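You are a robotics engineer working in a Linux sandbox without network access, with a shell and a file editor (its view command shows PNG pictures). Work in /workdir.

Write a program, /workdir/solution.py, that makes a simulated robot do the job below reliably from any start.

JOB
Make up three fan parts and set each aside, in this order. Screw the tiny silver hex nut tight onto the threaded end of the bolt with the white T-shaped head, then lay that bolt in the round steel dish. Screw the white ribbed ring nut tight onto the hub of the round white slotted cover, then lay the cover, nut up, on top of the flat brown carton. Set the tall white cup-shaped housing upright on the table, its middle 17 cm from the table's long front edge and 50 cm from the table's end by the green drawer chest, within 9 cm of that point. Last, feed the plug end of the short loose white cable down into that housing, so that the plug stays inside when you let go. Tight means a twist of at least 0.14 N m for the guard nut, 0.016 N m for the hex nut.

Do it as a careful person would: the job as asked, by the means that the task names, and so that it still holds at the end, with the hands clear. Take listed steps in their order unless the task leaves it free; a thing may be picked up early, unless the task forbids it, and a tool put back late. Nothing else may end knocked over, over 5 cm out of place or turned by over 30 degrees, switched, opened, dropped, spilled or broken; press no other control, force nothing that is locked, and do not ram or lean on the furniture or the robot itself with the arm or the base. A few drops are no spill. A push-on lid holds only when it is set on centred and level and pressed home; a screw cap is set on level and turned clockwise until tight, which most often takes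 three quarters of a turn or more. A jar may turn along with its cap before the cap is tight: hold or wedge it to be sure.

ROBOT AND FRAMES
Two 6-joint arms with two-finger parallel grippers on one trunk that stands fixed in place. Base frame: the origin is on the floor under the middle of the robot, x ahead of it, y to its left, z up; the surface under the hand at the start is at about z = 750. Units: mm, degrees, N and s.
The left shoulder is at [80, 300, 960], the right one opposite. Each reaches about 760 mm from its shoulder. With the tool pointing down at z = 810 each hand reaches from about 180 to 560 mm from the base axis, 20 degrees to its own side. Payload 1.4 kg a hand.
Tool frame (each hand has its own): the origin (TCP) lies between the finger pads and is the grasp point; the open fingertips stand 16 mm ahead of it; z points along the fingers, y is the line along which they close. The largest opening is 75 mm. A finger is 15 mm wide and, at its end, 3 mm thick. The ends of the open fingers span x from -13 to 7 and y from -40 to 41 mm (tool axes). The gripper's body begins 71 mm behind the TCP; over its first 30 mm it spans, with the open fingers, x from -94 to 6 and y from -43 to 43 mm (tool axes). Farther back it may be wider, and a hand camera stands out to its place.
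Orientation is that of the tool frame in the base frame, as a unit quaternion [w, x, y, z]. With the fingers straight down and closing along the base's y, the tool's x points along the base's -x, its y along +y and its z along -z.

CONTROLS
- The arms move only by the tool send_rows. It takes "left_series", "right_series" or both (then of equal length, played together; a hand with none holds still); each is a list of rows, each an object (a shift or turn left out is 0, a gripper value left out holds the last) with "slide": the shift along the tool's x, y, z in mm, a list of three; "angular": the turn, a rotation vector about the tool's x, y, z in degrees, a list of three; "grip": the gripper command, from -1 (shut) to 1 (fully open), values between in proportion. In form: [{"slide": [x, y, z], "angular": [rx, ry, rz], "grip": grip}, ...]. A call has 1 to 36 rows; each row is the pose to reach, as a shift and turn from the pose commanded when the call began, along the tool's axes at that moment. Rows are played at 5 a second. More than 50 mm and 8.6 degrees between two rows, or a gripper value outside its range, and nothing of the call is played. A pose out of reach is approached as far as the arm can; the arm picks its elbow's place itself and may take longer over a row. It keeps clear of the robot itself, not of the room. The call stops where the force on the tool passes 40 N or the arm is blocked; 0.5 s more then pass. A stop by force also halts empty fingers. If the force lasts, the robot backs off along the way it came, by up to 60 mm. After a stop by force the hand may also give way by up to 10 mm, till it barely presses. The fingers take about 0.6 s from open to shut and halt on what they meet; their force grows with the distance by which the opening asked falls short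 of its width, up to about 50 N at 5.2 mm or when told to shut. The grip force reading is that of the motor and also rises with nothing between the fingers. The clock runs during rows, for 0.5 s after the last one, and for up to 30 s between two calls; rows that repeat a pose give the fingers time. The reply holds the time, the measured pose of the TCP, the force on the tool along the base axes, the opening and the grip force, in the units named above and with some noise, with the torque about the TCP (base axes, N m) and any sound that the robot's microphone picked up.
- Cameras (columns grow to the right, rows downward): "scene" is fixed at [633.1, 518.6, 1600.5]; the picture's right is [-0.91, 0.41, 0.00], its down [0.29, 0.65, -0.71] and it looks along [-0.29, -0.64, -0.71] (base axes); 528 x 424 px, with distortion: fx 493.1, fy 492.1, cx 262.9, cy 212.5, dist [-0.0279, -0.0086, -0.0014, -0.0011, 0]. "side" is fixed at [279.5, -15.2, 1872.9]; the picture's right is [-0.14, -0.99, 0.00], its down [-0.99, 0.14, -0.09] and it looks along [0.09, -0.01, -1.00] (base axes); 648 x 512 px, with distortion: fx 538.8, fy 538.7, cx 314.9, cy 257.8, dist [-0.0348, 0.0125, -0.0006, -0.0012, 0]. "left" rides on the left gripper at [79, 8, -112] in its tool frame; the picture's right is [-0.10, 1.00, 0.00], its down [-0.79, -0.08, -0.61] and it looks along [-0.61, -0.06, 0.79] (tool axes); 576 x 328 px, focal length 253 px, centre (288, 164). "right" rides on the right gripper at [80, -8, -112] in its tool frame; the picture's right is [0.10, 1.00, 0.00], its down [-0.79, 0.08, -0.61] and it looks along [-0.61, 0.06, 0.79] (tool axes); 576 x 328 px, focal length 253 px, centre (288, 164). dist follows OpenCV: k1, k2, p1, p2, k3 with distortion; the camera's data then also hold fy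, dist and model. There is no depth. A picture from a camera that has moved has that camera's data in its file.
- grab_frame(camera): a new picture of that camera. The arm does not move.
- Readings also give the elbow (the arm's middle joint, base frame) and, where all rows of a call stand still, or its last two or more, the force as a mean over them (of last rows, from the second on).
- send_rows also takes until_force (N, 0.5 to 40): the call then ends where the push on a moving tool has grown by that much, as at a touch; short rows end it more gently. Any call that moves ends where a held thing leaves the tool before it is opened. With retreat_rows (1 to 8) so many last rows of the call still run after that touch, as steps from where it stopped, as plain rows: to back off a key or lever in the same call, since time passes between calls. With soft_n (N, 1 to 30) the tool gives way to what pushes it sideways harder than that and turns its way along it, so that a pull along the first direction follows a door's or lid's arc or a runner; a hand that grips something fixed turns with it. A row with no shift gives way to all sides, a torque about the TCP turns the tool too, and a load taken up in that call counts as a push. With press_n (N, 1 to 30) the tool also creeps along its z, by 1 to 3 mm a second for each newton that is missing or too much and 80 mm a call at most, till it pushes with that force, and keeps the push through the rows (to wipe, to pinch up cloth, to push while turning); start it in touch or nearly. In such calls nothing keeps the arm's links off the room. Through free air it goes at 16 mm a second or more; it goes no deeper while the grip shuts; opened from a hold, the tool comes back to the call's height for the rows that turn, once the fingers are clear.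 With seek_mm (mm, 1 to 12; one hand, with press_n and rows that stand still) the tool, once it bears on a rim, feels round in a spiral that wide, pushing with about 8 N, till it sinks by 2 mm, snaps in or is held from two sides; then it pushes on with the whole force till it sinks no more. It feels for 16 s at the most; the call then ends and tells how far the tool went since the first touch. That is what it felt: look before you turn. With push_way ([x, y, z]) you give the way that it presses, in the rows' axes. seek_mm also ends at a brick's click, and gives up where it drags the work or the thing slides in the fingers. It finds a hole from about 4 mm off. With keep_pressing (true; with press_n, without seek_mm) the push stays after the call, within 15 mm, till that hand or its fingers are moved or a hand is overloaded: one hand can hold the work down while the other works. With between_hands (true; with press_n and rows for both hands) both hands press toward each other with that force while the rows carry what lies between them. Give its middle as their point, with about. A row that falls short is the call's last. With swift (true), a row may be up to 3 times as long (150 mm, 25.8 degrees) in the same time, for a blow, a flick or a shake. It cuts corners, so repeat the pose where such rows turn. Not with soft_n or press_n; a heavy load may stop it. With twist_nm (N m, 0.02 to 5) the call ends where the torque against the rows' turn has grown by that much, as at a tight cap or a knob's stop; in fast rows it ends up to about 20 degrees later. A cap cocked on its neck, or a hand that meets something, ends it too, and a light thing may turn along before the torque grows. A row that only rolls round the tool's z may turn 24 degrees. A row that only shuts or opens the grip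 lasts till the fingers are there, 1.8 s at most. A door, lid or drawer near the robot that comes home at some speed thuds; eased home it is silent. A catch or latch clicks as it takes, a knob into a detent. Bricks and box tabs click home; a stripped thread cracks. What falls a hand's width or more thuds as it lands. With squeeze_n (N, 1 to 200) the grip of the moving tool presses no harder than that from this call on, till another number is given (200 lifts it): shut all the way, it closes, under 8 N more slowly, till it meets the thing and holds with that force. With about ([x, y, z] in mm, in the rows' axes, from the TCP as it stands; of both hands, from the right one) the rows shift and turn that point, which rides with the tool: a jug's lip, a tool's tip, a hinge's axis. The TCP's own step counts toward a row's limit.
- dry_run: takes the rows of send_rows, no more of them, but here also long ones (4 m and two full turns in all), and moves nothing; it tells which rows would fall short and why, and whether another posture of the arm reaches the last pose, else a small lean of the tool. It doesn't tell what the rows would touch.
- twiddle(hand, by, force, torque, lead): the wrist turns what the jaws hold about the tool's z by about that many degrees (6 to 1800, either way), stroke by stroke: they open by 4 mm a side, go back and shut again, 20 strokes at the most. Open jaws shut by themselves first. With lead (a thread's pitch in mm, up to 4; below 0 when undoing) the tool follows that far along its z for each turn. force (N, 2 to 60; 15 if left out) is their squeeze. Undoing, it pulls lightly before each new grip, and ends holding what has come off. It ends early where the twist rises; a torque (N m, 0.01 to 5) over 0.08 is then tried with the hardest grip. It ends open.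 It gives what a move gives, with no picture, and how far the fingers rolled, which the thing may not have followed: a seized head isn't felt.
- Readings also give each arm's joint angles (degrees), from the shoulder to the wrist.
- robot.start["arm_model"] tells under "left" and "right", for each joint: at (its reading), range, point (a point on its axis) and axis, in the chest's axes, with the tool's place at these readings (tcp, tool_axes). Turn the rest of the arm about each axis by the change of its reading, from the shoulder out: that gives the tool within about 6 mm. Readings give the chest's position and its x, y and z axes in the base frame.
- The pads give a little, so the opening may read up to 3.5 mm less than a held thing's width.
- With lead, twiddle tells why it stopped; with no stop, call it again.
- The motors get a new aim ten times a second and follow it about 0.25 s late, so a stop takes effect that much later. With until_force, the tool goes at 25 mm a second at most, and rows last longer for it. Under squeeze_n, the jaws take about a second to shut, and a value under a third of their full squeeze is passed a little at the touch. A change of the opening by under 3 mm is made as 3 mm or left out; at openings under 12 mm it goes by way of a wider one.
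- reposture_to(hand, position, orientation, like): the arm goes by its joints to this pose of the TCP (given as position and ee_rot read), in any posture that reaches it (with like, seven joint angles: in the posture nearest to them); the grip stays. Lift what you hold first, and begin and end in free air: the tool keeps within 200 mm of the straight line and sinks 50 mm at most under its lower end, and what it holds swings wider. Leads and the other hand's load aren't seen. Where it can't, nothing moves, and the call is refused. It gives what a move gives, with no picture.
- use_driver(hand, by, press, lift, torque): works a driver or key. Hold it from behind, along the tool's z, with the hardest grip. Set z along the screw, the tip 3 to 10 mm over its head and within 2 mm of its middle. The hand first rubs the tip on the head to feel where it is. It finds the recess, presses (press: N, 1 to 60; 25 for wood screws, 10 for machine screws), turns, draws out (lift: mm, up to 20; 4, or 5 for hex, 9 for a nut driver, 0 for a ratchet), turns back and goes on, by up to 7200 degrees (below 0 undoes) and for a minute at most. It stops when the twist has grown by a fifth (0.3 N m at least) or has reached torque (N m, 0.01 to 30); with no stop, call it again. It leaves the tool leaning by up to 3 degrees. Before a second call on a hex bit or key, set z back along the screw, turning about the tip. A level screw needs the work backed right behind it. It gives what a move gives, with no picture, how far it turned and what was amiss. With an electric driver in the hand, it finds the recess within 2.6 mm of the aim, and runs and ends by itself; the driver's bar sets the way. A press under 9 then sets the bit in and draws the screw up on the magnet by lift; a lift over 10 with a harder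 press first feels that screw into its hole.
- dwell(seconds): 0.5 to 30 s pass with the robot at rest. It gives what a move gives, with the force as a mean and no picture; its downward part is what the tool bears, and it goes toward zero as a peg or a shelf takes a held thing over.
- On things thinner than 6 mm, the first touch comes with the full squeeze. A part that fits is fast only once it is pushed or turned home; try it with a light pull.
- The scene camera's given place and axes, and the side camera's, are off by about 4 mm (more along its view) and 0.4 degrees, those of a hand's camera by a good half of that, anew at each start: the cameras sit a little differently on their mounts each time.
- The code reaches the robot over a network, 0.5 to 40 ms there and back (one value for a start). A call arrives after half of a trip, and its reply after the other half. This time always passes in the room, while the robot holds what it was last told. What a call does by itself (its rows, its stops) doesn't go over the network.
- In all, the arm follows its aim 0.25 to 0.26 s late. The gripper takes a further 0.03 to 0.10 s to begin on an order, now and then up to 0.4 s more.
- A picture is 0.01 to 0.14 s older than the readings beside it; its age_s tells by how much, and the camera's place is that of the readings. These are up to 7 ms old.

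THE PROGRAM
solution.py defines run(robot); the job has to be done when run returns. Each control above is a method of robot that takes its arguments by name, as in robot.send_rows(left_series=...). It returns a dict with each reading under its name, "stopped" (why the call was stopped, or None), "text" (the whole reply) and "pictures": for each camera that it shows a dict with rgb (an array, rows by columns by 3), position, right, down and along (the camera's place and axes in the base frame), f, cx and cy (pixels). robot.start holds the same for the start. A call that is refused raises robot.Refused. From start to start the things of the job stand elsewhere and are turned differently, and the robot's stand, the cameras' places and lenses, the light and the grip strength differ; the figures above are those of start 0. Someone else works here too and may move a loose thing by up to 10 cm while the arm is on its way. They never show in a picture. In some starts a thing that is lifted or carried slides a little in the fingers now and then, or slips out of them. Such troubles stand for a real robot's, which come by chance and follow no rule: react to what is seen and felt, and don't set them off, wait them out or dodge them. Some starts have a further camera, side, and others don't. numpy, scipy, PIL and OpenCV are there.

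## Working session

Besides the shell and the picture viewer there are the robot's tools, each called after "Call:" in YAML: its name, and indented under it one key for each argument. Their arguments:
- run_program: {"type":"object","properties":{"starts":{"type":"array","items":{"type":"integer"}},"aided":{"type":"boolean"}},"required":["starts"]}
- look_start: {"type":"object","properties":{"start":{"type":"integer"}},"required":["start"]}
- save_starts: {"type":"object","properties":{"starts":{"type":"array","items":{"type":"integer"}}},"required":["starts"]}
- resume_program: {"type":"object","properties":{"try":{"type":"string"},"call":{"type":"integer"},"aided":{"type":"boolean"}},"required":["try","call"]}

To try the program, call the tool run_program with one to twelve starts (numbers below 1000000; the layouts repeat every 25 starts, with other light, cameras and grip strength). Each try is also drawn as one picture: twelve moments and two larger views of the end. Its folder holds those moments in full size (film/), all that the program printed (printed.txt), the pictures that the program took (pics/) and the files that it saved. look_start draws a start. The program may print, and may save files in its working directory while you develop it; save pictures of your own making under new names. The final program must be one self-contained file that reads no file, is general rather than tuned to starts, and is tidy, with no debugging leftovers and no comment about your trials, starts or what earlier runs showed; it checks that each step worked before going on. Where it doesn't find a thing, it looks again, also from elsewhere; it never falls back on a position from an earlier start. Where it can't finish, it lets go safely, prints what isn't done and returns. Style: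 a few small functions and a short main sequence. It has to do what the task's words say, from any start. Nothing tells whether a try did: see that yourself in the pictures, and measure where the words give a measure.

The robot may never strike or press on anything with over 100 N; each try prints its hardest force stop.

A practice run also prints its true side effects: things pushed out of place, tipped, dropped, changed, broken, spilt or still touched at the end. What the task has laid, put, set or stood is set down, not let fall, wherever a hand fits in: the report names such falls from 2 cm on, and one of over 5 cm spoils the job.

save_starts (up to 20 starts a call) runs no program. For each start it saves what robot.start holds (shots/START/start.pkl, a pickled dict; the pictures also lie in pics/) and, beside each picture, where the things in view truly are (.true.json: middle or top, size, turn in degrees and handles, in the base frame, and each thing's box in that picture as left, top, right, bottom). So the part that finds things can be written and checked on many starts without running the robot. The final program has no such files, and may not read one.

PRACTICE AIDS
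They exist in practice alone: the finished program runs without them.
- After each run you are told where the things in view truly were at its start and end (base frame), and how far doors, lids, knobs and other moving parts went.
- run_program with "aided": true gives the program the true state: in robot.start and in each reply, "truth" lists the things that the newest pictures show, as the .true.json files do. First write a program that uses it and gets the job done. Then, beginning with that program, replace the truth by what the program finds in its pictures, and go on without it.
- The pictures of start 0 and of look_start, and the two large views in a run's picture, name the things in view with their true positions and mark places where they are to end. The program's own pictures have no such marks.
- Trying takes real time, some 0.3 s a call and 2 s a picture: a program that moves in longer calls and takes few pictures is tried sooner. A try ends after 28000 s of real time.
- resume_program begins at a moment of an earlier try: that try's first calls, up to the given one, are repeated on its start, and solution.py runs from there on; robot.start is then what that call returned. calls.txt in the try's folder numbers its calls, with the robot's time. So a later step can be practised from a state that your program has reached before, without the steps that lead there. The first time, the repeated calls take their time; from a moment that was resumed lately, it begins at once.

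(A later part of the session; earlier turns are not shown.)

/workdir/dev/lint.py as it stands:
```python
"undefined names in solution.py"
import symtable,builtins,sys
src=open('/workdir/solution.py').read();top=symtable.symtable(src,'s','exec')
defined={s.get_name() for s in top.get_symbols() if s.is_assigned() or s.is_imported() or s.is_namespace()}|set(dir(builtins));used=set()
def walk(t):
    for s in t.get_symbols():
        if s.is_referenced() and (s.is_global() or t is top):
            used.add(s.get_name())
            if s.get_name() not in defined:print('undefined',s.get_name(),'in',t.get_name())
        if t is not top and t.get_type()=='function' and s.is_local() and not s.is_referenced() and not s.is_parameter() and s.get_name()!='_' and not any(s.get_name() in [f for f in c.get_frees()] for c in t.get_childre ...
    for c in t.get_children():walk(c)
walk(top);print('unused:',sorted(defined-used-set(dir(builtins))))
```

```bash
cd /workdir/dev; python3 build.py core,see,move,job; python3 lint.py; wc -l core.py see.py move.py job.py wrap.py ../solution.py; cat core.py
```

```text
unused local grip in play
unused local errors in cameras
unused local along in centre_line
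unused local k in call
unused: ['layout', 'os', 'time', 'zlib']
   512 core.py
   208 see.py
   316 move.py
   511 job.py
    45 wrap.py
  1600 ../solution.py
  3192 total
from collections import namedtuple
from itertools import combinations, islice, product

import cv2
import numpy as np
from scipy.ndimage import uniform_filter1d
from scipy.optimize import least_squares
from scipy.spatial.distance import cdist
from scipy.spatial.transform import Rotation

TABLE = 750.0
UP = np.array([0.0, 0.0, 1.0])
JOINTS = [0, 1, 3, 4, 5, 6]


class Trouble(Exception):
    """A step did not work out."""


class Unreachable(Trouble):
    """No arm gets there."""


# ---------------------------------------------------------------- poses

def turn(degrees):
    return cv2.Rodrigues(np.radians(np.asarray(degrees, float)))[0]


def turn_vector(matrix):
    return Rotation.from_matrix(matrix).as_rotvec(degrees=True)


def pose(position=(0, 0, 0), axes=np.eye(3)):
    matrix = np.eye(4)
    matrix[:3, :3], matrix[:3, 3] = axes, position
    return matrix


def small_pose(six):
    return pose(six[:3], turn(six[3:]))


def apply(frame, points):
    return np.asarray(points, float) @ frame[:3, :3].T + frame[:3, 3]


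def gap(goal, now):
    """Shift (mm) and turn (degrees) from one pose to another, in base axes."""
    return np.r_[goal[:3, 3] - now[:3, 3], turn_vector(goal[:3, :3] @ now[:3, :3].T)]


def shifted(frame, by):
    return pose(by) @ frame


def heading(degrees):
    return np.array([np.cos(np.radians(degrees)), np.sin(np.radians(degrees)), 0.0])


def bearing(vector):
    return np.degrees(np.arctan2(vector[1], vector[0]))


def wrapped(degrees, period=360):
    return (degrees + period / 2) % period - period / 2


def downward(yaw, ahead=0.0, aside=0.0):
    """Tool axes with the camera looking along yaw and the fingers leaning ahead and to the left."""
    return turn([0, 0, yaw]) @ turn([aside, -ahead, 0]) @ np.diag([-1.0, 1.0, -1.0])


inverse, norm = np.linalg.inv, np.linalg.norm


# ---------------------------------------------------------------- arms

class Arm:
    """One arm: its kinematics as read, their measured errors, and its moves (in true poses)."""

    # joint zeros, joint sag, base shift and tilt, tool shift and tilt
    ERROR_SPREAD = np.array([1, 1.5, 2, 4, 3, 4, .01, 1, 1, 2, 2, 1, 15, 15, 10, .4, .4, .01, 4, 4, 4, .4, .4, .01])
    USUAL_ERRORS = np.r_[np.zeros(6), 0, -.3, -.2, -1.7, -2.2, -.3, 0, 0, -5, 0, 0, 0, -1.7, .3, -1.9, 0, 0, 0]
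    MARGIN = np.array([[6, -6], [6, -6], [34, -6], [6, -6], [6, -6], [4, -4]])  # to the joints' limits and a straight elbow
    WIGGLE = np.array([1, 1, -1, 1, 1, 1.0])
    # spheres (x, y, z, radius; tool axes) round the gripper's body and camera, and round its fingers
    BODY = np.array([[-22, 0, -100, 42], [-62, 0, -100, 42], [-44, 0, -160, 46], [79, 0, -112, 24], [35, 0, -130, 30.0]])
    FINGERS = np.array([[0, 25, 0, 17], [0, -25, 0, 17], [-20, 0, -42, 40.0]])

    def __init__(self, bench, name):
        robot = self.robot = bench.robot
        self.bench, self.name, self.side = bench, name, 1 if name == "left" else -1
        model, chest = robot.start["arm_model"][name], np.array(robot.start["chest position"])
        self.zero, self.limits, self.axes = (np.array(model[key])[JOINTS] for key in ("at", "range", "axis"))
        self.axes /= norm(self.axes, axis=1, keepdims=True)
        self.points = np.array(model["point"])[JOINTS] + chest
        self.home = pose(model["tcp"] + chest, Rotation.from_matrix(np.transpose(model["tool_axes"])).as_matrix())
        self.errors, self.fixes, self.load, self.adrift = self.USUAL_ERRORS, [], None, False
        self.note(robot.start)
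        self.aim = self.reading
        self.given_mount = inverse(self.reading) @ camera_pose(robot.start["pictures"][name])
        self.mount = self.given_mount

    def chain(self, angles):
        """The tool's pose, and each joint's axis and a point on it."""
        frame, axes, points = np.eye(4), [], []
        for axis, point, angle in zip(self.axes, self.points, angles - self.zero):
            axes.append(frame[:3, :3] @ axis)
            points.append(apply(frame, point))
            spin = turn(axis * angle)
            frame = frame @ pose(point - spin @ point, spin)
        return frame @ self.home, np.array(axes), np.array(points)

    def true_pose(self, angles, errors=None):
        zeros, sag, base, tool = np.split(self.errors if errors is None else errors, 4)
        frame, axes, points = self.chain(angles)
        lever = np.cross(axes, apply(frame, [-35, 0, -120]) - points)[:, 2] / 300
        foot = pose(self.points[0])
        return foot @ small_pose(base) @ inverse(foot) @ self.chain(angles + zeros + sag * lever)[0] @ small_pose(tool)

    def outward(self, place):
        return bearing(place[:3, 3] - self.points[0])

    def solve(self, goal, seed=None, margin=1.0, as_read=False):
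        """Joint angles for a pose, or None where it is out of reach."""
        angles = np.array([self.outward(goal), 40, 90, 30, 90, 0] if seed is None else seed)
        weights = np.array([1, 1, 1, 4, 4, 4.0])
        for _ in range(18):
            frame, axes, points = self.chain(angles)
            miss = gap(goal, frame if as_read else self.true_pose(angles)) * weights
            if abs(miss).max() < 0.03:
                return angles
            rates = np.c_[np.radians(np.cross(axes, frame[:3, 3] - points)), axes].T * weights[:, None]
            step = np.linalg.solve(rates.T @ rates + 0.02 * np.eye(6), rates.T @ miss)
            angles = np.clip(angles + step * min(1, 25 / abs(step).max()), *(self.limits + margin * self.MARGIN).T)
        return None

    def note(self, reply):
        w, x, y, z = reply[self.name + "_ee_rot"]
        self.reading = pose(reply[self.name + "_position"], Rotation.from_quat([x, y, z, w]).as_matrix())
        self.angles = np.array(reply[self.name + "_joint angles"])[JOINTS]
        self.angles = self.angles_at(self.reading)
        self.opening, self.force, self.moment = (np.array(reply[self.name + key]) for key in ("_grip_width", "_ft_force", "_moment"))
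        self.reply = reply  #DEV

    def angles_at(self, reading):
        angles = self.solve(reading, self.angles, margin=-0.5, as_read=True)
        return self.angles if angles is None else angles

    @property
    def tool(self):
        return self.true_pose(self.angles)

    @property
    def aimed(self):
        return self.true_pose(self.angles_at(self.aim))

    @property
    def other(self):
        return self.bench.right if self is self.bench.left else self.bench.left

    def row(self, reading):
        step = inverse(self.aim) @ reading
        return {"slide": step[:3, 3].tolist(), "angular": turn_vector(step[:3, :3]).tolist()}

    def play(self, postures, opening=None, **options):
        """Send the joints through these postures, one a row."""
        grip = {} if opening is None else {"grip": float(np.clip(opening / 37.5 - 1, -1, 1))}
        for first in range(0, len(postures), 36):
            aims = [self.chain(angles)[0] for angles in postures[first:first + 36]]
            reply = self.robot.send_rows(**{self.name + "_series": [{**self.row(aim), **grip} for aim in aims]}, **options)
            stop = reply["stopped"] or next((line for line in reply["text"].splitlines() if "out of reach" in line), None)
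            for arm in self.bench.arms:
                arm.note(reply)
                if stop:
                    arm.aim, arm.adrift = arm.reading, True
            if stop:
                raise Trouble(stop)
            self.aim = aims[-1]

    def between(self, start, end, pace=40.0):
        """Postures along a joint move, each within a row's reach of the one before."""
        count = 1
        while True:
            postures = np.linspace(start, end, count + 1)
            frames = [self.chain(angles)[0] for angles in postures]
            steps = np.array([gap(a, b) for a, b in zip(frames, frames[1:])])
            excess = max(norm(steps[:, :3], axis=1).max() / pace, norm(steps[:, 3:], axis=1).max() / 8,
                         abs(end - start)[:5].max() / count / 7)
            if excess <= 1:
                return list(postures[1:])
            count = max(count + 1, int(count * excess))

    def reach(self, goal, seed=None):
        angles = self.solve(goal, seed, margin=0.35)
        if angles is None:
            raise Trouble(f"the {self.name} arm can't reach {goal[:3, 3].round()}")
        return angles

    def line(self, goal, pace=30.0, about=(0, 0, 0)):
        """Postures that take a point of the tool along a straight line, from the present aim to the goal."""
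        postures, offset = [self.angles_at(self.aim)], pose(about)
        start = self.true_pose(postures[0]) @ offset
        way = gap(goal @ offset, start)
        count = int(max(norm(way[:3]) / pace, norm(way[3:]) / 6)) + 1
        for part in np.arange(1, count + 1) / count:
            frame = pose(start[:3, 3] + part * way[:3], turn(part * way[3:]) @ start[:3, :3])
            postures.append(self.reach(frame @ inverse(offset), postures[-1]))
        return postures[1:]

    def trace(self, frames):
        postures = [self.angles_at(self.aim)]
        for frame in frames:
            postures.append(self.reach(frame, postures[-1]))
        return postures[1:]

    def glide(self, goal, pace=30.0, opening=None, **options):
        postures = self.line(goal, pace)
        self.play(postures + postures[-1:] * 2, opening, **options)

    def grip(self, opening, **options):
        self.play([self.angles_at(self.aim)] * 5, opening, **options)

    def settle(self, goal, tolerance=1.5, tries=4):
        """Come to rest at a pose nearby. Returns how far off the tool is."""
        angles = self.reach(goal)
        for _ in range(tries):
            self.play(self.between(self.angles_at(self.aim), angles, 15) + self.wiggle(angles))
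            miss = norm(gap(goal, self.tool)[:3])
            if miss < tolerance:
                break
        return miss

    def wiggle(self, angles, size=1.2, rows=12):
        """A fading to and fro about a posture, which leaves the joints' friction at rest in its middle."""
        return [angles + self.WIGGLE * size * (1 - k / rows) * (-1) ** k for k in range(rows + 1)]

    def spheres(self, angles, whole=True):
        """Spheres that stand for the arm; if whole, also for its fingers and what they hold."""
        hand = np.vstack([self.BODY, self.FINGERS, *([self.load.bulk] if self.load else [])]) if whole else self.BODY
        forearm = np.linspace(*self.chain(angles)[2][2:4], 5)
        return np.vstack([np.c_[apply(self.true_pose(angles), hand[:, :3]), hand[:, 3]], np.c_[forearm, [42] * 5]])

    def clearance(self, angles, whole=True):
        spheres = self.spheres(angles, whole)
        return (self.bench.room(spheres[:, :3]) - spheres[:, 3]).min()

    def meets_body(self, angles):
        """Whether this posture, or one a little nearer, would run into the robot itself."""
        spheres = self.spheres(angles, whole=False)[:len(self.BODY)]
        if (spheres[:, 0] - spheres[:, 3]).min() > 215:
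            return False
        way = [self.chain(posture - [0, 16, 0, 0, 0, 0])[0] for posture in np.linspace(self.angles, angles, 8)]
        rows = [self.row(frame) for frame in way + [shifted(self.chain(angles)[0], [-10, 0, -4])]]
        return "robot's body" in self.robot.dry_run(**{self.name + "_series": rows})["text"]

    def travel(self, goal, opening=None):
        """Go to a pose by the joints, with the arm raised on the way as far as it takes to clear everything."""
        start, end = self.angles_at(self.aim), self.reach(goal)
        others = self.other.spheres(self.other.angles)
        def room(angles):
            own = self.spheres(angles)[:, None]
            return min(self.clearance(angles), (norm(own[..., :3] - others[:, :3], axis=2) - own[..., 3] - others[:, 3]).min())
        enough, routes = min(30, room(start) - 3, room(end) - 3), []
        for rise, fall in ((0, 0), (8, 8), (16, 0), (0, 16), (16, 16), (26, 26), (38, 38)):
            stations = [start, start - [0, rise, 0, 0, 0, 0], end - [0, fall, 0, 0, 0, 0], end]
            route = [angles for a, b in zip(stations, stations[1:]) for angles in self.between(a, b)]
            route = list(uniform_filter1d([start] + route + [end] * 3, 4, axis=0, mode="nearest"))
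            routes.append((min(map(room, route)), route))
            if routes[-1][0] > enough:
                break
        least, route = max(routes, key=lambda entry: entry[0])
        if least < enough: log('tight route', self.name, least, enough)  #DEV
        self.play(route, opening)
        if self.adrift:
            self.anchor()

    def anchor(self):
        """After a stop the robot's commanded pose is not known; set it anew."""
        x, y, z, w = Rotation.from_matrix(self.aim[:3, :3]).as_quat()
        self.note(self.robot.reposture_to(hand=self.name, position=self.aim[:3, 3].tolist(), orientation=[w, x, y, z],
                                          like=np.insert(self.angles, 2, 0).tolist()))
        self.adrift = False

    def fit_errors(self):
        """Fit the errors to the camera poses that were measured, trusting the newest most."""
        def misfit(errors):
            misses = np.array([gap(seen, self.true_pose(angles, errors) @ self.mount) for angles, seen in self.fixes])
            misses[-1] *= 4
            return np.r_[(misses / SLACK).ravel(), (errors - self.USUAL_ERRORS) / self.ERROR_SPREAD]
        self.errors = least_squares(misfit, self.errors, x_scale=self.ERROR_SPREAD, max_nfev=4).x


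# ---------------------------------------------------------------- pictures

def camera_pose(picture):
    axes = np.transpose([picture["right"], picture["down"], picture["along"]])
    return pose(picture["position"], Rotation.from_matrix(axes).as_matrix())


def picture_layers(rgb, clear):
    """Maps of a picture in which one sort of thing stands out."""
    shade, palest = np.log(rgb.mean(2, dtype=np.float32) + 10), np.float32(rgb.min(2))
    colour = np.log(cv2.GaussianBlur(np.float32(rgb), (0, 0), 0.7) + 10)
    white = np.clip((palest / np.percentile(palest[clear], 30) - 1) / 2, 0, 1)
    ridges = cv2.dilate(cv2.morphologyEx(shade, cv2.MORPH_TOPHAT, np.ones((5, 5))), np.ones((2, 2)))
    holes = cv2.GaussianBlur(cv2.morphologyEx(shade, cv2.MORPH_BLACKHAT, np.ones((9, 9))), (0, 0), 2)
    layers = {"shade": shade, "white": white, "ridges": np.minimum(ridges / 0.35, 1),
              "slots": np.minimum(holes / 0.2, 1) * cv2.GaussianBlur(white, (0, 0), 3),
              "brown": np.clip(colour @ [1.5, 0, -1.5], 0, 1), "green": colour @ [-0.75, 1, -0.25]}
    return {name: np.float32(layer) for name, layer in layers.items()}


class View:
    """A picture of a hand camera, with the best known pose of that camera."""

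    # corners of a finger in tool axes, y counted from its gripping face
    FINGER = np.array([[7, 0, 16], [7, 3, 16], [-3, 0, 16], [7, 21, -45], [7, 25, -62], [7, 0, -62], [-50, 0, -35.0]])

    def __init__(self, arm):
        picture = arm.robot.grab_frame(camera=arm.name)["pictures"][arm.name]
        self.arm, self.rgb = arm, np.asarray(picture["rgb"], np.uint8)[:240]
        self.focal, self.centre = picture["f"], np.array([picture["cx"], picture["cy"]]) - 0.5
        self.angles = arm.angles_at(camera_pose(picture) @ inverse(arm.given_mount))
        self.camera = arm.true_pose(self.angles) @ arm.mount
        self.clear = np.ones(self.rgb.shape[:2], np.uint8)
        fingers = [(self.FINGER + [0, arm.opening / 2, 0]) * [1, side, 1] for side in (1, -1)]
        for corners in fingers + ([arm.load.bulk[:, :3]] if arm.load and arm.load.kind is not HOUSING else []):
            outline = cv2.convexHull(np.int32(np.clip(self.pixels(corners, arm.mount), -999, 999).round()))
            cv2.fillConvexPoly(self.clear, outline, 0)
            cv2.polylines(self.clear, [outline], True, 0, 5)
        self.layers = picture_layers(self.rgb, self.clear > 0)

    def pixels(self, points, camera=None):
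        local = apply(inverse(self.camera if camera is None else camera), points)
        return self.centre + self.focal * local[..., :2] / np.maximum(local[..., 2:], 1e-3)

    def rays(self, pixels):
        """Directions of pixels in the camera's axes."""
        flat = (np.asarray(pixels) - self.centre) / self.focal
        return np.concatenate([flat, np.ones_like(flat[..., :1])], -1)

    def sample(self, points, layer, steepness=0.5):
        """What a layer of the picture shows at a grid of points, and which of them it shows well."""
        places = np.float32(np.clip(self.pixels(points), -99, 9999))
        values = cv2.remap(self.layers[layer], places, None, cv2.INTER_LINEAR)
        offsets = self.camera[:3, 3] - points
        steep = offsets[..., 2] > steepness * norm(offsets, axis=-1)
        on_table = points[..., 0] > self.arm.bench.front + 3
        return values, (cv2.remap(self.clear, places, None, cv2.INTER_NEAREST) > 0) & steep & on_table


def meet_level(cameras, rays, height=TABLE):
    """Where rays (in camera axes) meet a level plane."""
    rays = np.einsum("...ij,...j->...i", cameras[..., :3, :3], rays)
    return cameras[..., :3, 3] + rays * (height - cameras[..., 2:3, 3]) / rays[..., 2:]


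def level_grid(centre, half, step, height=TABLE):
    """Points of a level raster: columns run along x, rows along y."""
    xs, ys = (np.arange(-h, h + step / 2, step) + c for c, h in zip(centre, np.broadcast_to(half, 2)))
    return np.stack(np.broadcast_arrays(xs, ys[:, None], height), -1)


def on_grid(grid, cells):
    """The points at (column, row) cells of a raster."""
    cells = np.asarray(cells, float)
    return grid[0, 0] + cells[..., :1] * (grid[0, 1] - grid[0, 0]) + cells[..., 1:] * (grid[1, 0] - grid[0, 0])


def peak(scores):
    """The best score, and its (column, row) to a fraction of a cell."""
    _, best, _, (x, y) = cv2.minMaxLoc(scores)
    if not (0 < x < scores.shape[1] - 1 and 0 < y < scores.shape[0] - 1):
        return best, np.array([x, y], float)
    before, after = scores[[y, y - 1], [x - 1, x]], scores[[y, y + 1], [x + 1, x]]
    return best, [x, y] + (after - before) / (2 * (2 * best - before - after) + 1e-9)


# ---------------------------------------------------------------- calibration on the table's grain

GRAIN_GRID = level_grid((500, -50), (340, 500), 1.25)


def grain(view):
    """The fine mottling of the bare table seen from above, and where it is seen."""
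    shade, seen = view.sample(GRAIN_GRID, "shade")
    if seen.sum() < 500:
        return np.zeros_like(shade), np.zeros_like(seen)
    bright = seen & (shade > np.percentile(shade[seen], 35) + 0.5)
    seen &= cv2.dilate(np.uint8(bright), np.ones((9, 9))) == 0
    weight = np.float32(seen)
    fine, coarse = (cv2.GaussianBlur(shade * weight, (0, 0), s) / (cv2.GaussianBlur(weight, (0, 0), s) + 1e-4) for s in (1.1, 5))
    return np.clip(fine - coarse, -0.06, 0.06) * weight, seen


def match_grain(first, second, search, half=18, spacing=26):
    """Points of the table that show the same grain in two top views."""
    cover = [cv2.blur(np.float32(seen), (2 * half + 1,) * 2) for _, seen in (first, second)]
    pairs = []
    for y, x in np.argwhere(((cover[0] > 0.8) & (cover[1] > 0.6))[::spacing, ::spacing]) * spacing:
        if min(x, y) < half or y + half >= len(cover[0]) or x + half >= len(cover[0].T):
            continue
        left, top = max(0, x - half - search), max(0, y - half - search)
        area = second[0][top:y + half + search + 1, left:x + half + search + 1]
        patch = first[0][y - half:y + half + 1, x - half:x + half + 1]
        score, cell = peak(cv2.matchTemplate(area, patch, cv2.TM_CCOEFF_NORMED))
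        if score > 0.45:
            pairs.append([(x, y), cell + (left + half, top + half)])
    pairs = np.float32(pairs).reshape(-1, 2, 2)
    agree = np.zeros(len(pairs), bool)
    if len(pairs) >= 6:
        fit, votes = cv2.estimateAffine2D(pairs[:, 0].copy(), pairs[:, 1].copy(), ransacReprojThreshold=1 + search / 20)
        if fit is not None and votes.sum() >= 6 and abs(fit[:, :2] - np.eye(2)).max() < 0.3:
            agree = votes.ravel() > 0
    return on_grid(GRAIN_GRID, pairs[agree, 0]), on_grid(GRAIN_GRID, pairs[agree, 1])


def robust_fit(misfit, start, data, scale, rounds=8):
    """Least squares in which the first `data` misfits count less the farther they are beyond `scale`."""
    values = np.array(start, float)
    for count in range(rounds):
        misses = misfit(values)
        if count % 4 == 0:
            rates = np.transpose([misfit(values + step) - misses for step in np.eye(len(values)) * 1e-3]) / 1e-3
        weights = np.ones(len(misses))
        weights[:data] = 1 / (1 + (misses[:data] / max(scale, 3 * np.median(abs(misses[:data])))) ** 2)
        values -= np.linalg.solve(rates.T * weights @ rates, rates.T @ (weights * misses))
    return values


SLACK = np.array([0.7, 0.7, 0.7, 0.15, 0.15, 0.15])


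def shared_points(views, search):
    """For each point of the table that two views share: the numbers of both views, and its ray in each."""
    grains, owners, rays = [grain(view) for view in views], [], []
    for pair in combinations(range(len(views)), 2):
        points = match_grain(grains[pair[0]], grains[pair[1]], search, spacing=36)
        owners += [pair] * len(points[0])
        rays += zip(*(views[k].rays(views[k].pixels(p)) for k, p in zip(pair, points)))
    if len(owners) < 100:
        raise Trouble("the table shows too little grain to calibrate on")
    return np.transpose(owners), np.swapaxes(rays, 0, 1)


def calibrate(arms, views):
    """Find the arms' errors that make all views agree on the table's grain. Returns a map of that grain."""
    def cameras(values):
        errors = dict(zip(arms, Arm.USUAL_ERRORS + values[:48].reshape(2, -1) * Arm.ERROR_SPREAD))
        return np.array([view.arm.true_pose(view.angles, errors[view.arm]) @ view.arm.mount @ small_pose(slack * SLACK)
                         for view, slack in zip(views, values[48:].reshape(-1, 6))])

    def misfit(values):
        points = meet_level(cameras(values)[owners], rays)
        return np.r_[(points[0] - points[1])[:, :2].ravel() / 0.5, values]

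    values = np.zeros(48 + 6 * len(views))
    for search in (45, 10, 4):
        owners, rays = shared_points(views, search)
        values = robust_fit(misfit, values, 2 * owners.shape[1], 1.0)
        for view, camera in zip(views, cameras(values)):
            view.camera = camera
    for arm, errors in zip(arms, values[:48].reshape(2, -1)):
        arm.errors = Arm.USUAL_ERRORS + errors * Arm.ERROR_SPREAD
        arm.fixes = [(view.angles, view.camera) for view in views if view.arm is arm]
    shades, seen = map(sum, zip(*map(grain, views)))
    return np.float32(shades / np.maximum(seen, 1)), seen > 0


def located_view(arm):
    """A new picture; the table's grain in it corrects its camera pose and the errors of the arm."""
    view = View(arm)
    for search in (8, 3):
        seen, known = match_grain(grain(view), arm.bench.grain, search, half=14, spacing=14)
        if len(seen) < 12:
            log('not located')  #DEV
            return view
        rays, start = view.rays(view.pixels(seen)), view.camera
        def misfit(six):
            return np.r_[(meet_level(start @ small_pose(six), rays) - known)[:, :2].ravel() / 0.4, six / SLACK / 3]
        view.camera = start @ small_pose(robust_fit(misfit, np.zeros(6), 2 * len(seen), 1.0))
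    log('located', len(seen), gap(view.camera, arm.true_pose(view.angles) @ arm.mount))  #DEV
    arm.fixes.append((view.angles, view.camera))
    arm.fit_errors()
    return view


def fingertip(view, corner):
    """The pixel of a dark finger's tip against a bright background."""
    expected = view.pixels(corner, view.arm.mount)
    patch = cv2.resize(cv2.getRectSubPix(np.exp(view.layers["shade"]), (24, 24), tuple(expected)), None, fx=8, fy=8, interpolation=cv2.INTER_CUBIC)
    dark, bright = np.percentile(patch, [3, 90])
    rows, columns = np.nonzero(patch < (dark + bright) / 2)
    return expected + (np.array([columns[rows < rows.min() + 12].mean(), rows.min()]) + 0.5) / 8 - 12


def sight_fingers(arm):
    """Find where the camera truly sits on the hand, from the fingertips seen against the wall."""
    corners, pixels = [], []
    for opening in (75, 50, 25):
        arm.grip(opening)
        view = View(arm)
        for side in (1, -1):
            corners.append([6.5, side * (arm.opening / 2 + 1.75), 16])
            pixels.append(fingertip(view, corners[-1]))
    def misfit(shift):
        return np.r_[(view.pixels(corners, pose(shift) @ arm.given_mount) - pixels).ravel() / 0.5, shift / 2.5]
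    shift = robust_fit(misfit, np.zeros(3), 12, 2.0)
    arm.mount = pose(shift) @ arm.given_mount
    arm.grip(75)
```

```bash
cd /workdir/dev; cat see.py
```

```text
# ---------------------------------------------------------------- finding things

def band(value, low, high):
    return (low < value) & (value < high)


def bolt_shape(x, y, radius, angle):
    head = (abs(y) < 16.5) & band(x + 0.15 * abs(y), -4.5, 7.5)
    return np.maximum(head, 0.6 * ((abs(y) < 2.7) & band(x, 0, 37)))


def hex_nut_shape(x, y, radius, angle):
    return 0.8 * ((radius > 2.6) & (radius * np.cos(np.radians((angle + 30) % 60 - 30)) < 5))


def ring_nut_shape(x, y, radius, angle):
    ribs = band(radius, 13.5, 23.5) & (radius * abs(np.sin(np.radians((angle + 22.5) % 45 - 22.5))) < 1.2)
    return np.maximum(band(radius, 13.5, 18) | ribs, 0.5 * band(radius, 13.5, 23))


def cover_shape(x, y, radius, angle):
    return band(radius, 22, 47) + 0.6 * band(radius, 47, 58) + 0.5 * (radius <= 22)


def dish_shape(x, y, radius, angle):
    return 0.5 * (radius < 59) + 0.15 * band(radius, 55, 59)


def housing_shape(x, y, radius, angle):
    return 0.7 * (abs(np.where(abs(angle) < 25, x - 63.5, radius - 58)) < 2)


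def carton_shape(x, y, radius, angle):
    return 0.5 * ((abs(x) < 135) & (abs(y) < 75))


def ring_hole_shape(x, y, radius, angle):
    return 0.8 * (np.minimum(radius - 2, np.hypot(x + 8, y)) < 17) - 0.8 * (np.maximum(radius, np.hypot(x + 8.5, y) + 1) < 13.5)


def nut_face_shape(x, y, radius, angle):
    return 0.5 * band(radius, 3.0, 4.5)


# A shape is drawn in the level plane at `height`, `half` a side wide, and repeats every `period` degrees.
# A thing's bulk is a box with rounded corners: half length, half width, radius, top.
Kind = namedtuple("Kind", "name shape layer height half step period least bulk")
BOLT = Kind("bolt", bolt_shape, "shade", 761, 42, 1.0, 360, 0.7, (0, 0, 20, 762))
HEX_NUT = Kind("hex nut", hex_nut_shape, "white", 754.7, 12, 0.8, 60, 0.65, (0, 0, 6, 755))
RING_NUT = Kind("ring nut", ring_nut_shape, "white", 763.5, 32, 1.0, 45, 0.6, (0, 0, 25, 764))
COVER = Kind("cover", cover_shape, "slots", 762, 75, 1.5, 1, 0.62, (0, 0, 70, 782))
DISH = Kind("dish", dish_shape, "white", 768, 72, 2.0, 1, 0.6, (0, 0, 59, 770))
HOUSING = Kind("housing", housing_shape, "ridges", 898, 72, 1.5, 360, 0.3, (0, 0, 66, 912))
CARTON = Kind("carton", carton_shape, "brown", 800, 160, 4.0, 180, 0.6, (135, 75, 0, 800))
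CABLE = Kind("cable", None, "shade", 753, 110, 1.0, 360, 0.6, (0, 0, 20, 756))
RING_HOLE = Kind("ring nut's hole", ring_hole_shape, "shade", 763.5, 18, 0.8, 1, 0.3, None)
NUT_FACE = Kind("hex nut's face", nut_face_shape, "shade", 755, 5.5, 0.25, 1, 0.1, None)

WORK_AREA = (490, -60), (330, 500)
CABLE_POINTS = 36  # the whole cable is longer than so many steps of 5 mm


def top_view(views, grid, layer):
    """What most of the views show at the points of a raster, and which points any of them shows."""
    image, shown = np.zeros((2, *grid.shape[:2]), np.float32)
    for top in range(0, len(grid), 64):
        rows = slice(top, top + 64)
        samples = [view.sample(grid[rows], layer, 0.3 if grid[0, 0, 2] > 790 else 0.45) for view in views]
        counts = np.sum([seen for _, seen in samples], 0)
        ordered = np.sort([np.where(seen, values, np.inf) for values, seen in samples], 0)
        middle = np.take_along_axis(ordered, np.maximum(counts - 1, 0)[None] // 2, 0)[0]
        image[rows], shown[rows] = np.where(counts > 0, middle, 0), counts > 0
    return image, shown


def above_ground(shade, seen, width):
    """How much brighter than their surroundings the cells of a raster are, where narrower than so many cells."""
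    disc = cv2.getStructuringElement(cv2.MORPH_ELLIPSE, (width, width))
    return cv2.morphologyEx(np.where(seen, shade, shade.max()), cv2.MORPH_TOPHAT, disc) * seen


def template(kind, yaw, step):
    cells = np.ceil(kind.half / step)
    fine = (np.arange(6 * cells + 3) - 3 * cells - 1) * step / 3
    x, y, _ = np.moveaxis(np.dstack([*np.meshgrid(fine, fine), np.zeros((len(fine),) * 2)]) @ turn([0, 0, yaw]), 2, 0)
    shade = np.float32(kind.shape(x, y, np.hypot(x, y), np.degrees(np.arctan2(y, x))))
    return cv2.GaussianBlur(shade, (0, 0), np.clip(2.1 / step, 1.5, 5))[1::3, 1::3].copy()


def best_match(kind, views, centre, half, step, yaws, doubt=None):
    """Score, yaw and place of the best likeness to a shape, counting only what the views show."""
    grid = level_grid(centre[:2], np.add(half, kind.half), step, kind.height)
    image, seen = top_view(views, grid, kind.layer)
    if kind is BOLT:
        image = np.minimum(np.expm1(above_ground(image, seen, int(30 / step) + 1)) / 2, 1)
    def sums(values, pattern):
        return cv2.matchTemplate(values, pattern, cv2.TM_CCORR)
    window = np.ones_like(template(kind, 0, step))
    count = np.maximum(sums(seen, window), 1)
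    mean = sums(image, window) / count
    spread = np.maximum(sums(image ** 2, window) - count * mean ** 2, 1e-4 * window.size)
    matches, border = [], len(window) // 2
    penalty = np.float32(doubt(grid[border:-border, border:-border].reshape(-1, 3)).reshape(count.shape) if doubt else 0)
    for yaw in yaws:
        pattern = template(kind, yaw, step)
        total, energy = sums(seen, pattern), sums(seen, pattern ** 2)
        common, own = sums(image, pattern) - mean * total, np.maximum(energy - total ** 2 / count, 1e-2)
        shown = np.minimum(count / window.size + 0.2, energy / (pattern ** 2).sum())
        score, cell = peak(common / np.sqrt(own * spread) * np.clip(common / own / 0.3, 0, 1) * np.minimum(shown / 0.7, 1) - penalty)
        matches.append((score, yaw, on_grid(grid, cell + border)))
    return max(matches, key=lambda match: match[0])


def find(kind, views, centre, half, doubt=None):
    """The pose of a thing that lies in this part of the table, or None. `doubt` marks down the scores of unlikely points."""
    _, yaw, place = best_match(kind, views, centre, half, kind.step, np.arange(0, kind.period, 10), doubt)
    yaws = yaw + np.arange(-9, 10, 1.5) if kind.period > 1 else [0]
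    score, yaw, place = best_match(kind, views, place, 4 * kind.step, kind.step / 2, yaws)
    log(kind.name, place, yaw, round(score, 2))  #DEV
    return pose(place, turn([0, 0, yaw])) if score > kind.least else None


def table_corner(views):
    """The x of the table's front edge and the y of its end by the drawer chest."""
    def edge(grid, layer, sign, limit):
        image, seen = top_view(views, grid, layer)
        rise = np.clip(sign * (image[:, 3:] - image[:, :-3]), -limit, limit) * seen[:, 3:] * seen[:, :-3]
        return on_grid(grid, [np.convolve(rise.mean(0), [1, 2, 1], "same").argmax() + 1.5, 0])
    front = edge(level_grid((280, -50), (170, 350), 2), "white", -1, 0.3)[0]
    end = edge(level_grid((front + 160, 490), (140, 170), 2).swapaxes(0, 1).copy(), "green", 1, 0.04)[1]
    return front, end


def covered_points(views, front):
    """Points of the table that something bulky covers: it is much brighter or darker than the table."""
    grid = level_grid((front + 300, -100), (280, 600), 2, TABLE + 10)
    shade, seen = top_view(views, grid, "shade")
    covered = np.uint8((abs(shade - np.median(shade[seen > 0])) > 0.45) & (seen > 0))
    return grid[::5, ::5][cv2.morphologyEx(covered, cv2.MORPH_OPEN, np.ones((9, 9)))[::5, ::5] > 0]


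def slender(shade, seen, width, least=CABLE.least):
    """The cells of a raster that belong to something bright and narrower than so many cells."""
    return np.uint8(above_ground(shade, seen, width) > least)


def centre_line(outline):
    """Points 5 mm apart along the middle of a long, thin outline, and its width at each."""
    first, last = sorted(np.unravel_index(cdist(outline, outline).argmax(), (len(outline),) * 2))
    side, other = outline[first:last + 1], np.vstack([outline[last:], outline[:first + 1]])
    across = other[cdist(side, other).argmin(1)]
    middle = uniform_filter1d(np.c_[(side + across) / 2, norm(side - across, axis=1) + 1], 7, axis=0, mode="nearest")
    along = np.r_[0, norm(np.diff(middle[:, :3], axis=0), axis=1).cumsum()]
    line = np.transpose([np.interp(np.arange(0, along[-1], 5), along, column) for column in middle.T])
    return line[:, :3], line[:, 3]


def trace_cable(views, centre, half, front):
    """Points of the cable from its plug on: a thin bright line with one thick end, whole or cut off by the table's edge."""
    grid = level_grid(centre[:2], np.add(half, CABLE.half), 1, CABLE.height)
    outlines = cv2.findContours(slender(*top_view(views, grid, CABLE.layer), 19), cv2.RETR_EXTERNAL, cv2.CHAIN_APPROX_NONE)[0]
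    lines = [centre_line(on_grid(grid, outline[:, 0])) for outline in outlines if 70 < len(outline) < 600]
    found = [(0, np.zeros((0, 3)))]
    for points, widths in lines + [(points[::-1], widths[::-1]) for points, widths in lines]:
        if 8 < len(points) < 47 and 3.5 < np.percentile(widths[7:], 75) < 8.5 and points[:, 0].max() > front + 30:
            swell, cut = widths[1:5].mean() / np.median(widths[7:]), points[[0, -1], 0] < front + 18
            if swell > 1.2 and widths[1:5].mean() > 7 and (cut[1] or len(points) > CABLE_POINTS) or cut[0] and len(points) > 30:
                found.append((len(points) + swell, points))
                log('line', len(points), points[0], points[-1], widths[1:5].mean().round(1), np.percentile(widths[7:], [50, 75]))  #DEV
    return max(found, key=lambda entry: entry[0])[1]


def contrast_in_dish(view, dish):
    """How much the brightness varies on the dish's floor: an empty floor is even."""
    grid = level_grid(dish[:2, 3], 32, 1, TABLE + 5)
    shade = view.sample(grid, "shade")[0][norm(grid[..., :2] - dish[:2, 3], axis=2) < 30]
    return np.ptp(np.percentile(shade, [1, 99]))


def shank_pixels(view, ends):
    """Where a picture shows the two ends of the bolt's shank, which stands out by its greenish sheen."""
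    expected = view.pixels(ends)
    corner = np.int32(expected.mean(0)) - 50
    green = cv2.getRectSubPix(view.layers["green"], (101, 101), (corner + 50.0).tolist())
    pixels = np.dstack(np.mgrid[:101, :101][::-1]) + corner
    radii = 2.75 * view.focal / norm(ends - view.camera[:3, 3], axis=1)
    def rod(four):
        a, b = four.reshape(2, 2)
        part = np.clip((pixels - a) @ (b - a) / norm(b - a) ** 2, 0, 1)
        outside = norm(pixels - a - part[..., None] * (b - a), axis=-1) - np.interp(part, [0, 1], radii)
        return np.float32(np.clip(0.5 - outside / 2.5, 0, 1))
    score, cell = peak(cv2.matchTemplate(green, rod(expected)[28:-28, 36:-36], cv2.TM_CCOEFF_NORMED))
    if score < 0.5:
        raise Trouble("the bolt's shank is not to be seen")
    start = (expected + cell - (36, 28)).ravel()
    near = cv2.dilate(rod(start), np.ones((9, 9))) > 0
    def misfit(four):
        shade = rod(four)[near]
        return np.polyval(np.polyfit(shade, green[near], 1), shade) - green[near]
    return least_squares(misfit, start, diff_step=1e-4).x.reshape(2, 2)


def crossing(views, pixels, weights):
    """The point nearest to the rays of these pixels."""
    rays = np.array([view.camera[:3, :3] @ view.rays(pixel) for view, pixel in zip(views, pixels)])
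    rays /= norm(rays, axis=1, keepdims=True)
    across = (np.eye(3) - rays[:, :, None] * rays[:, None]) * np.reshape(weights, (-1, 1, 1))
    return np.linalg.solve(across.sum(0), np.einsum("nij,nj->i", across, [view.camera[:3, 3] for view in views]))
```

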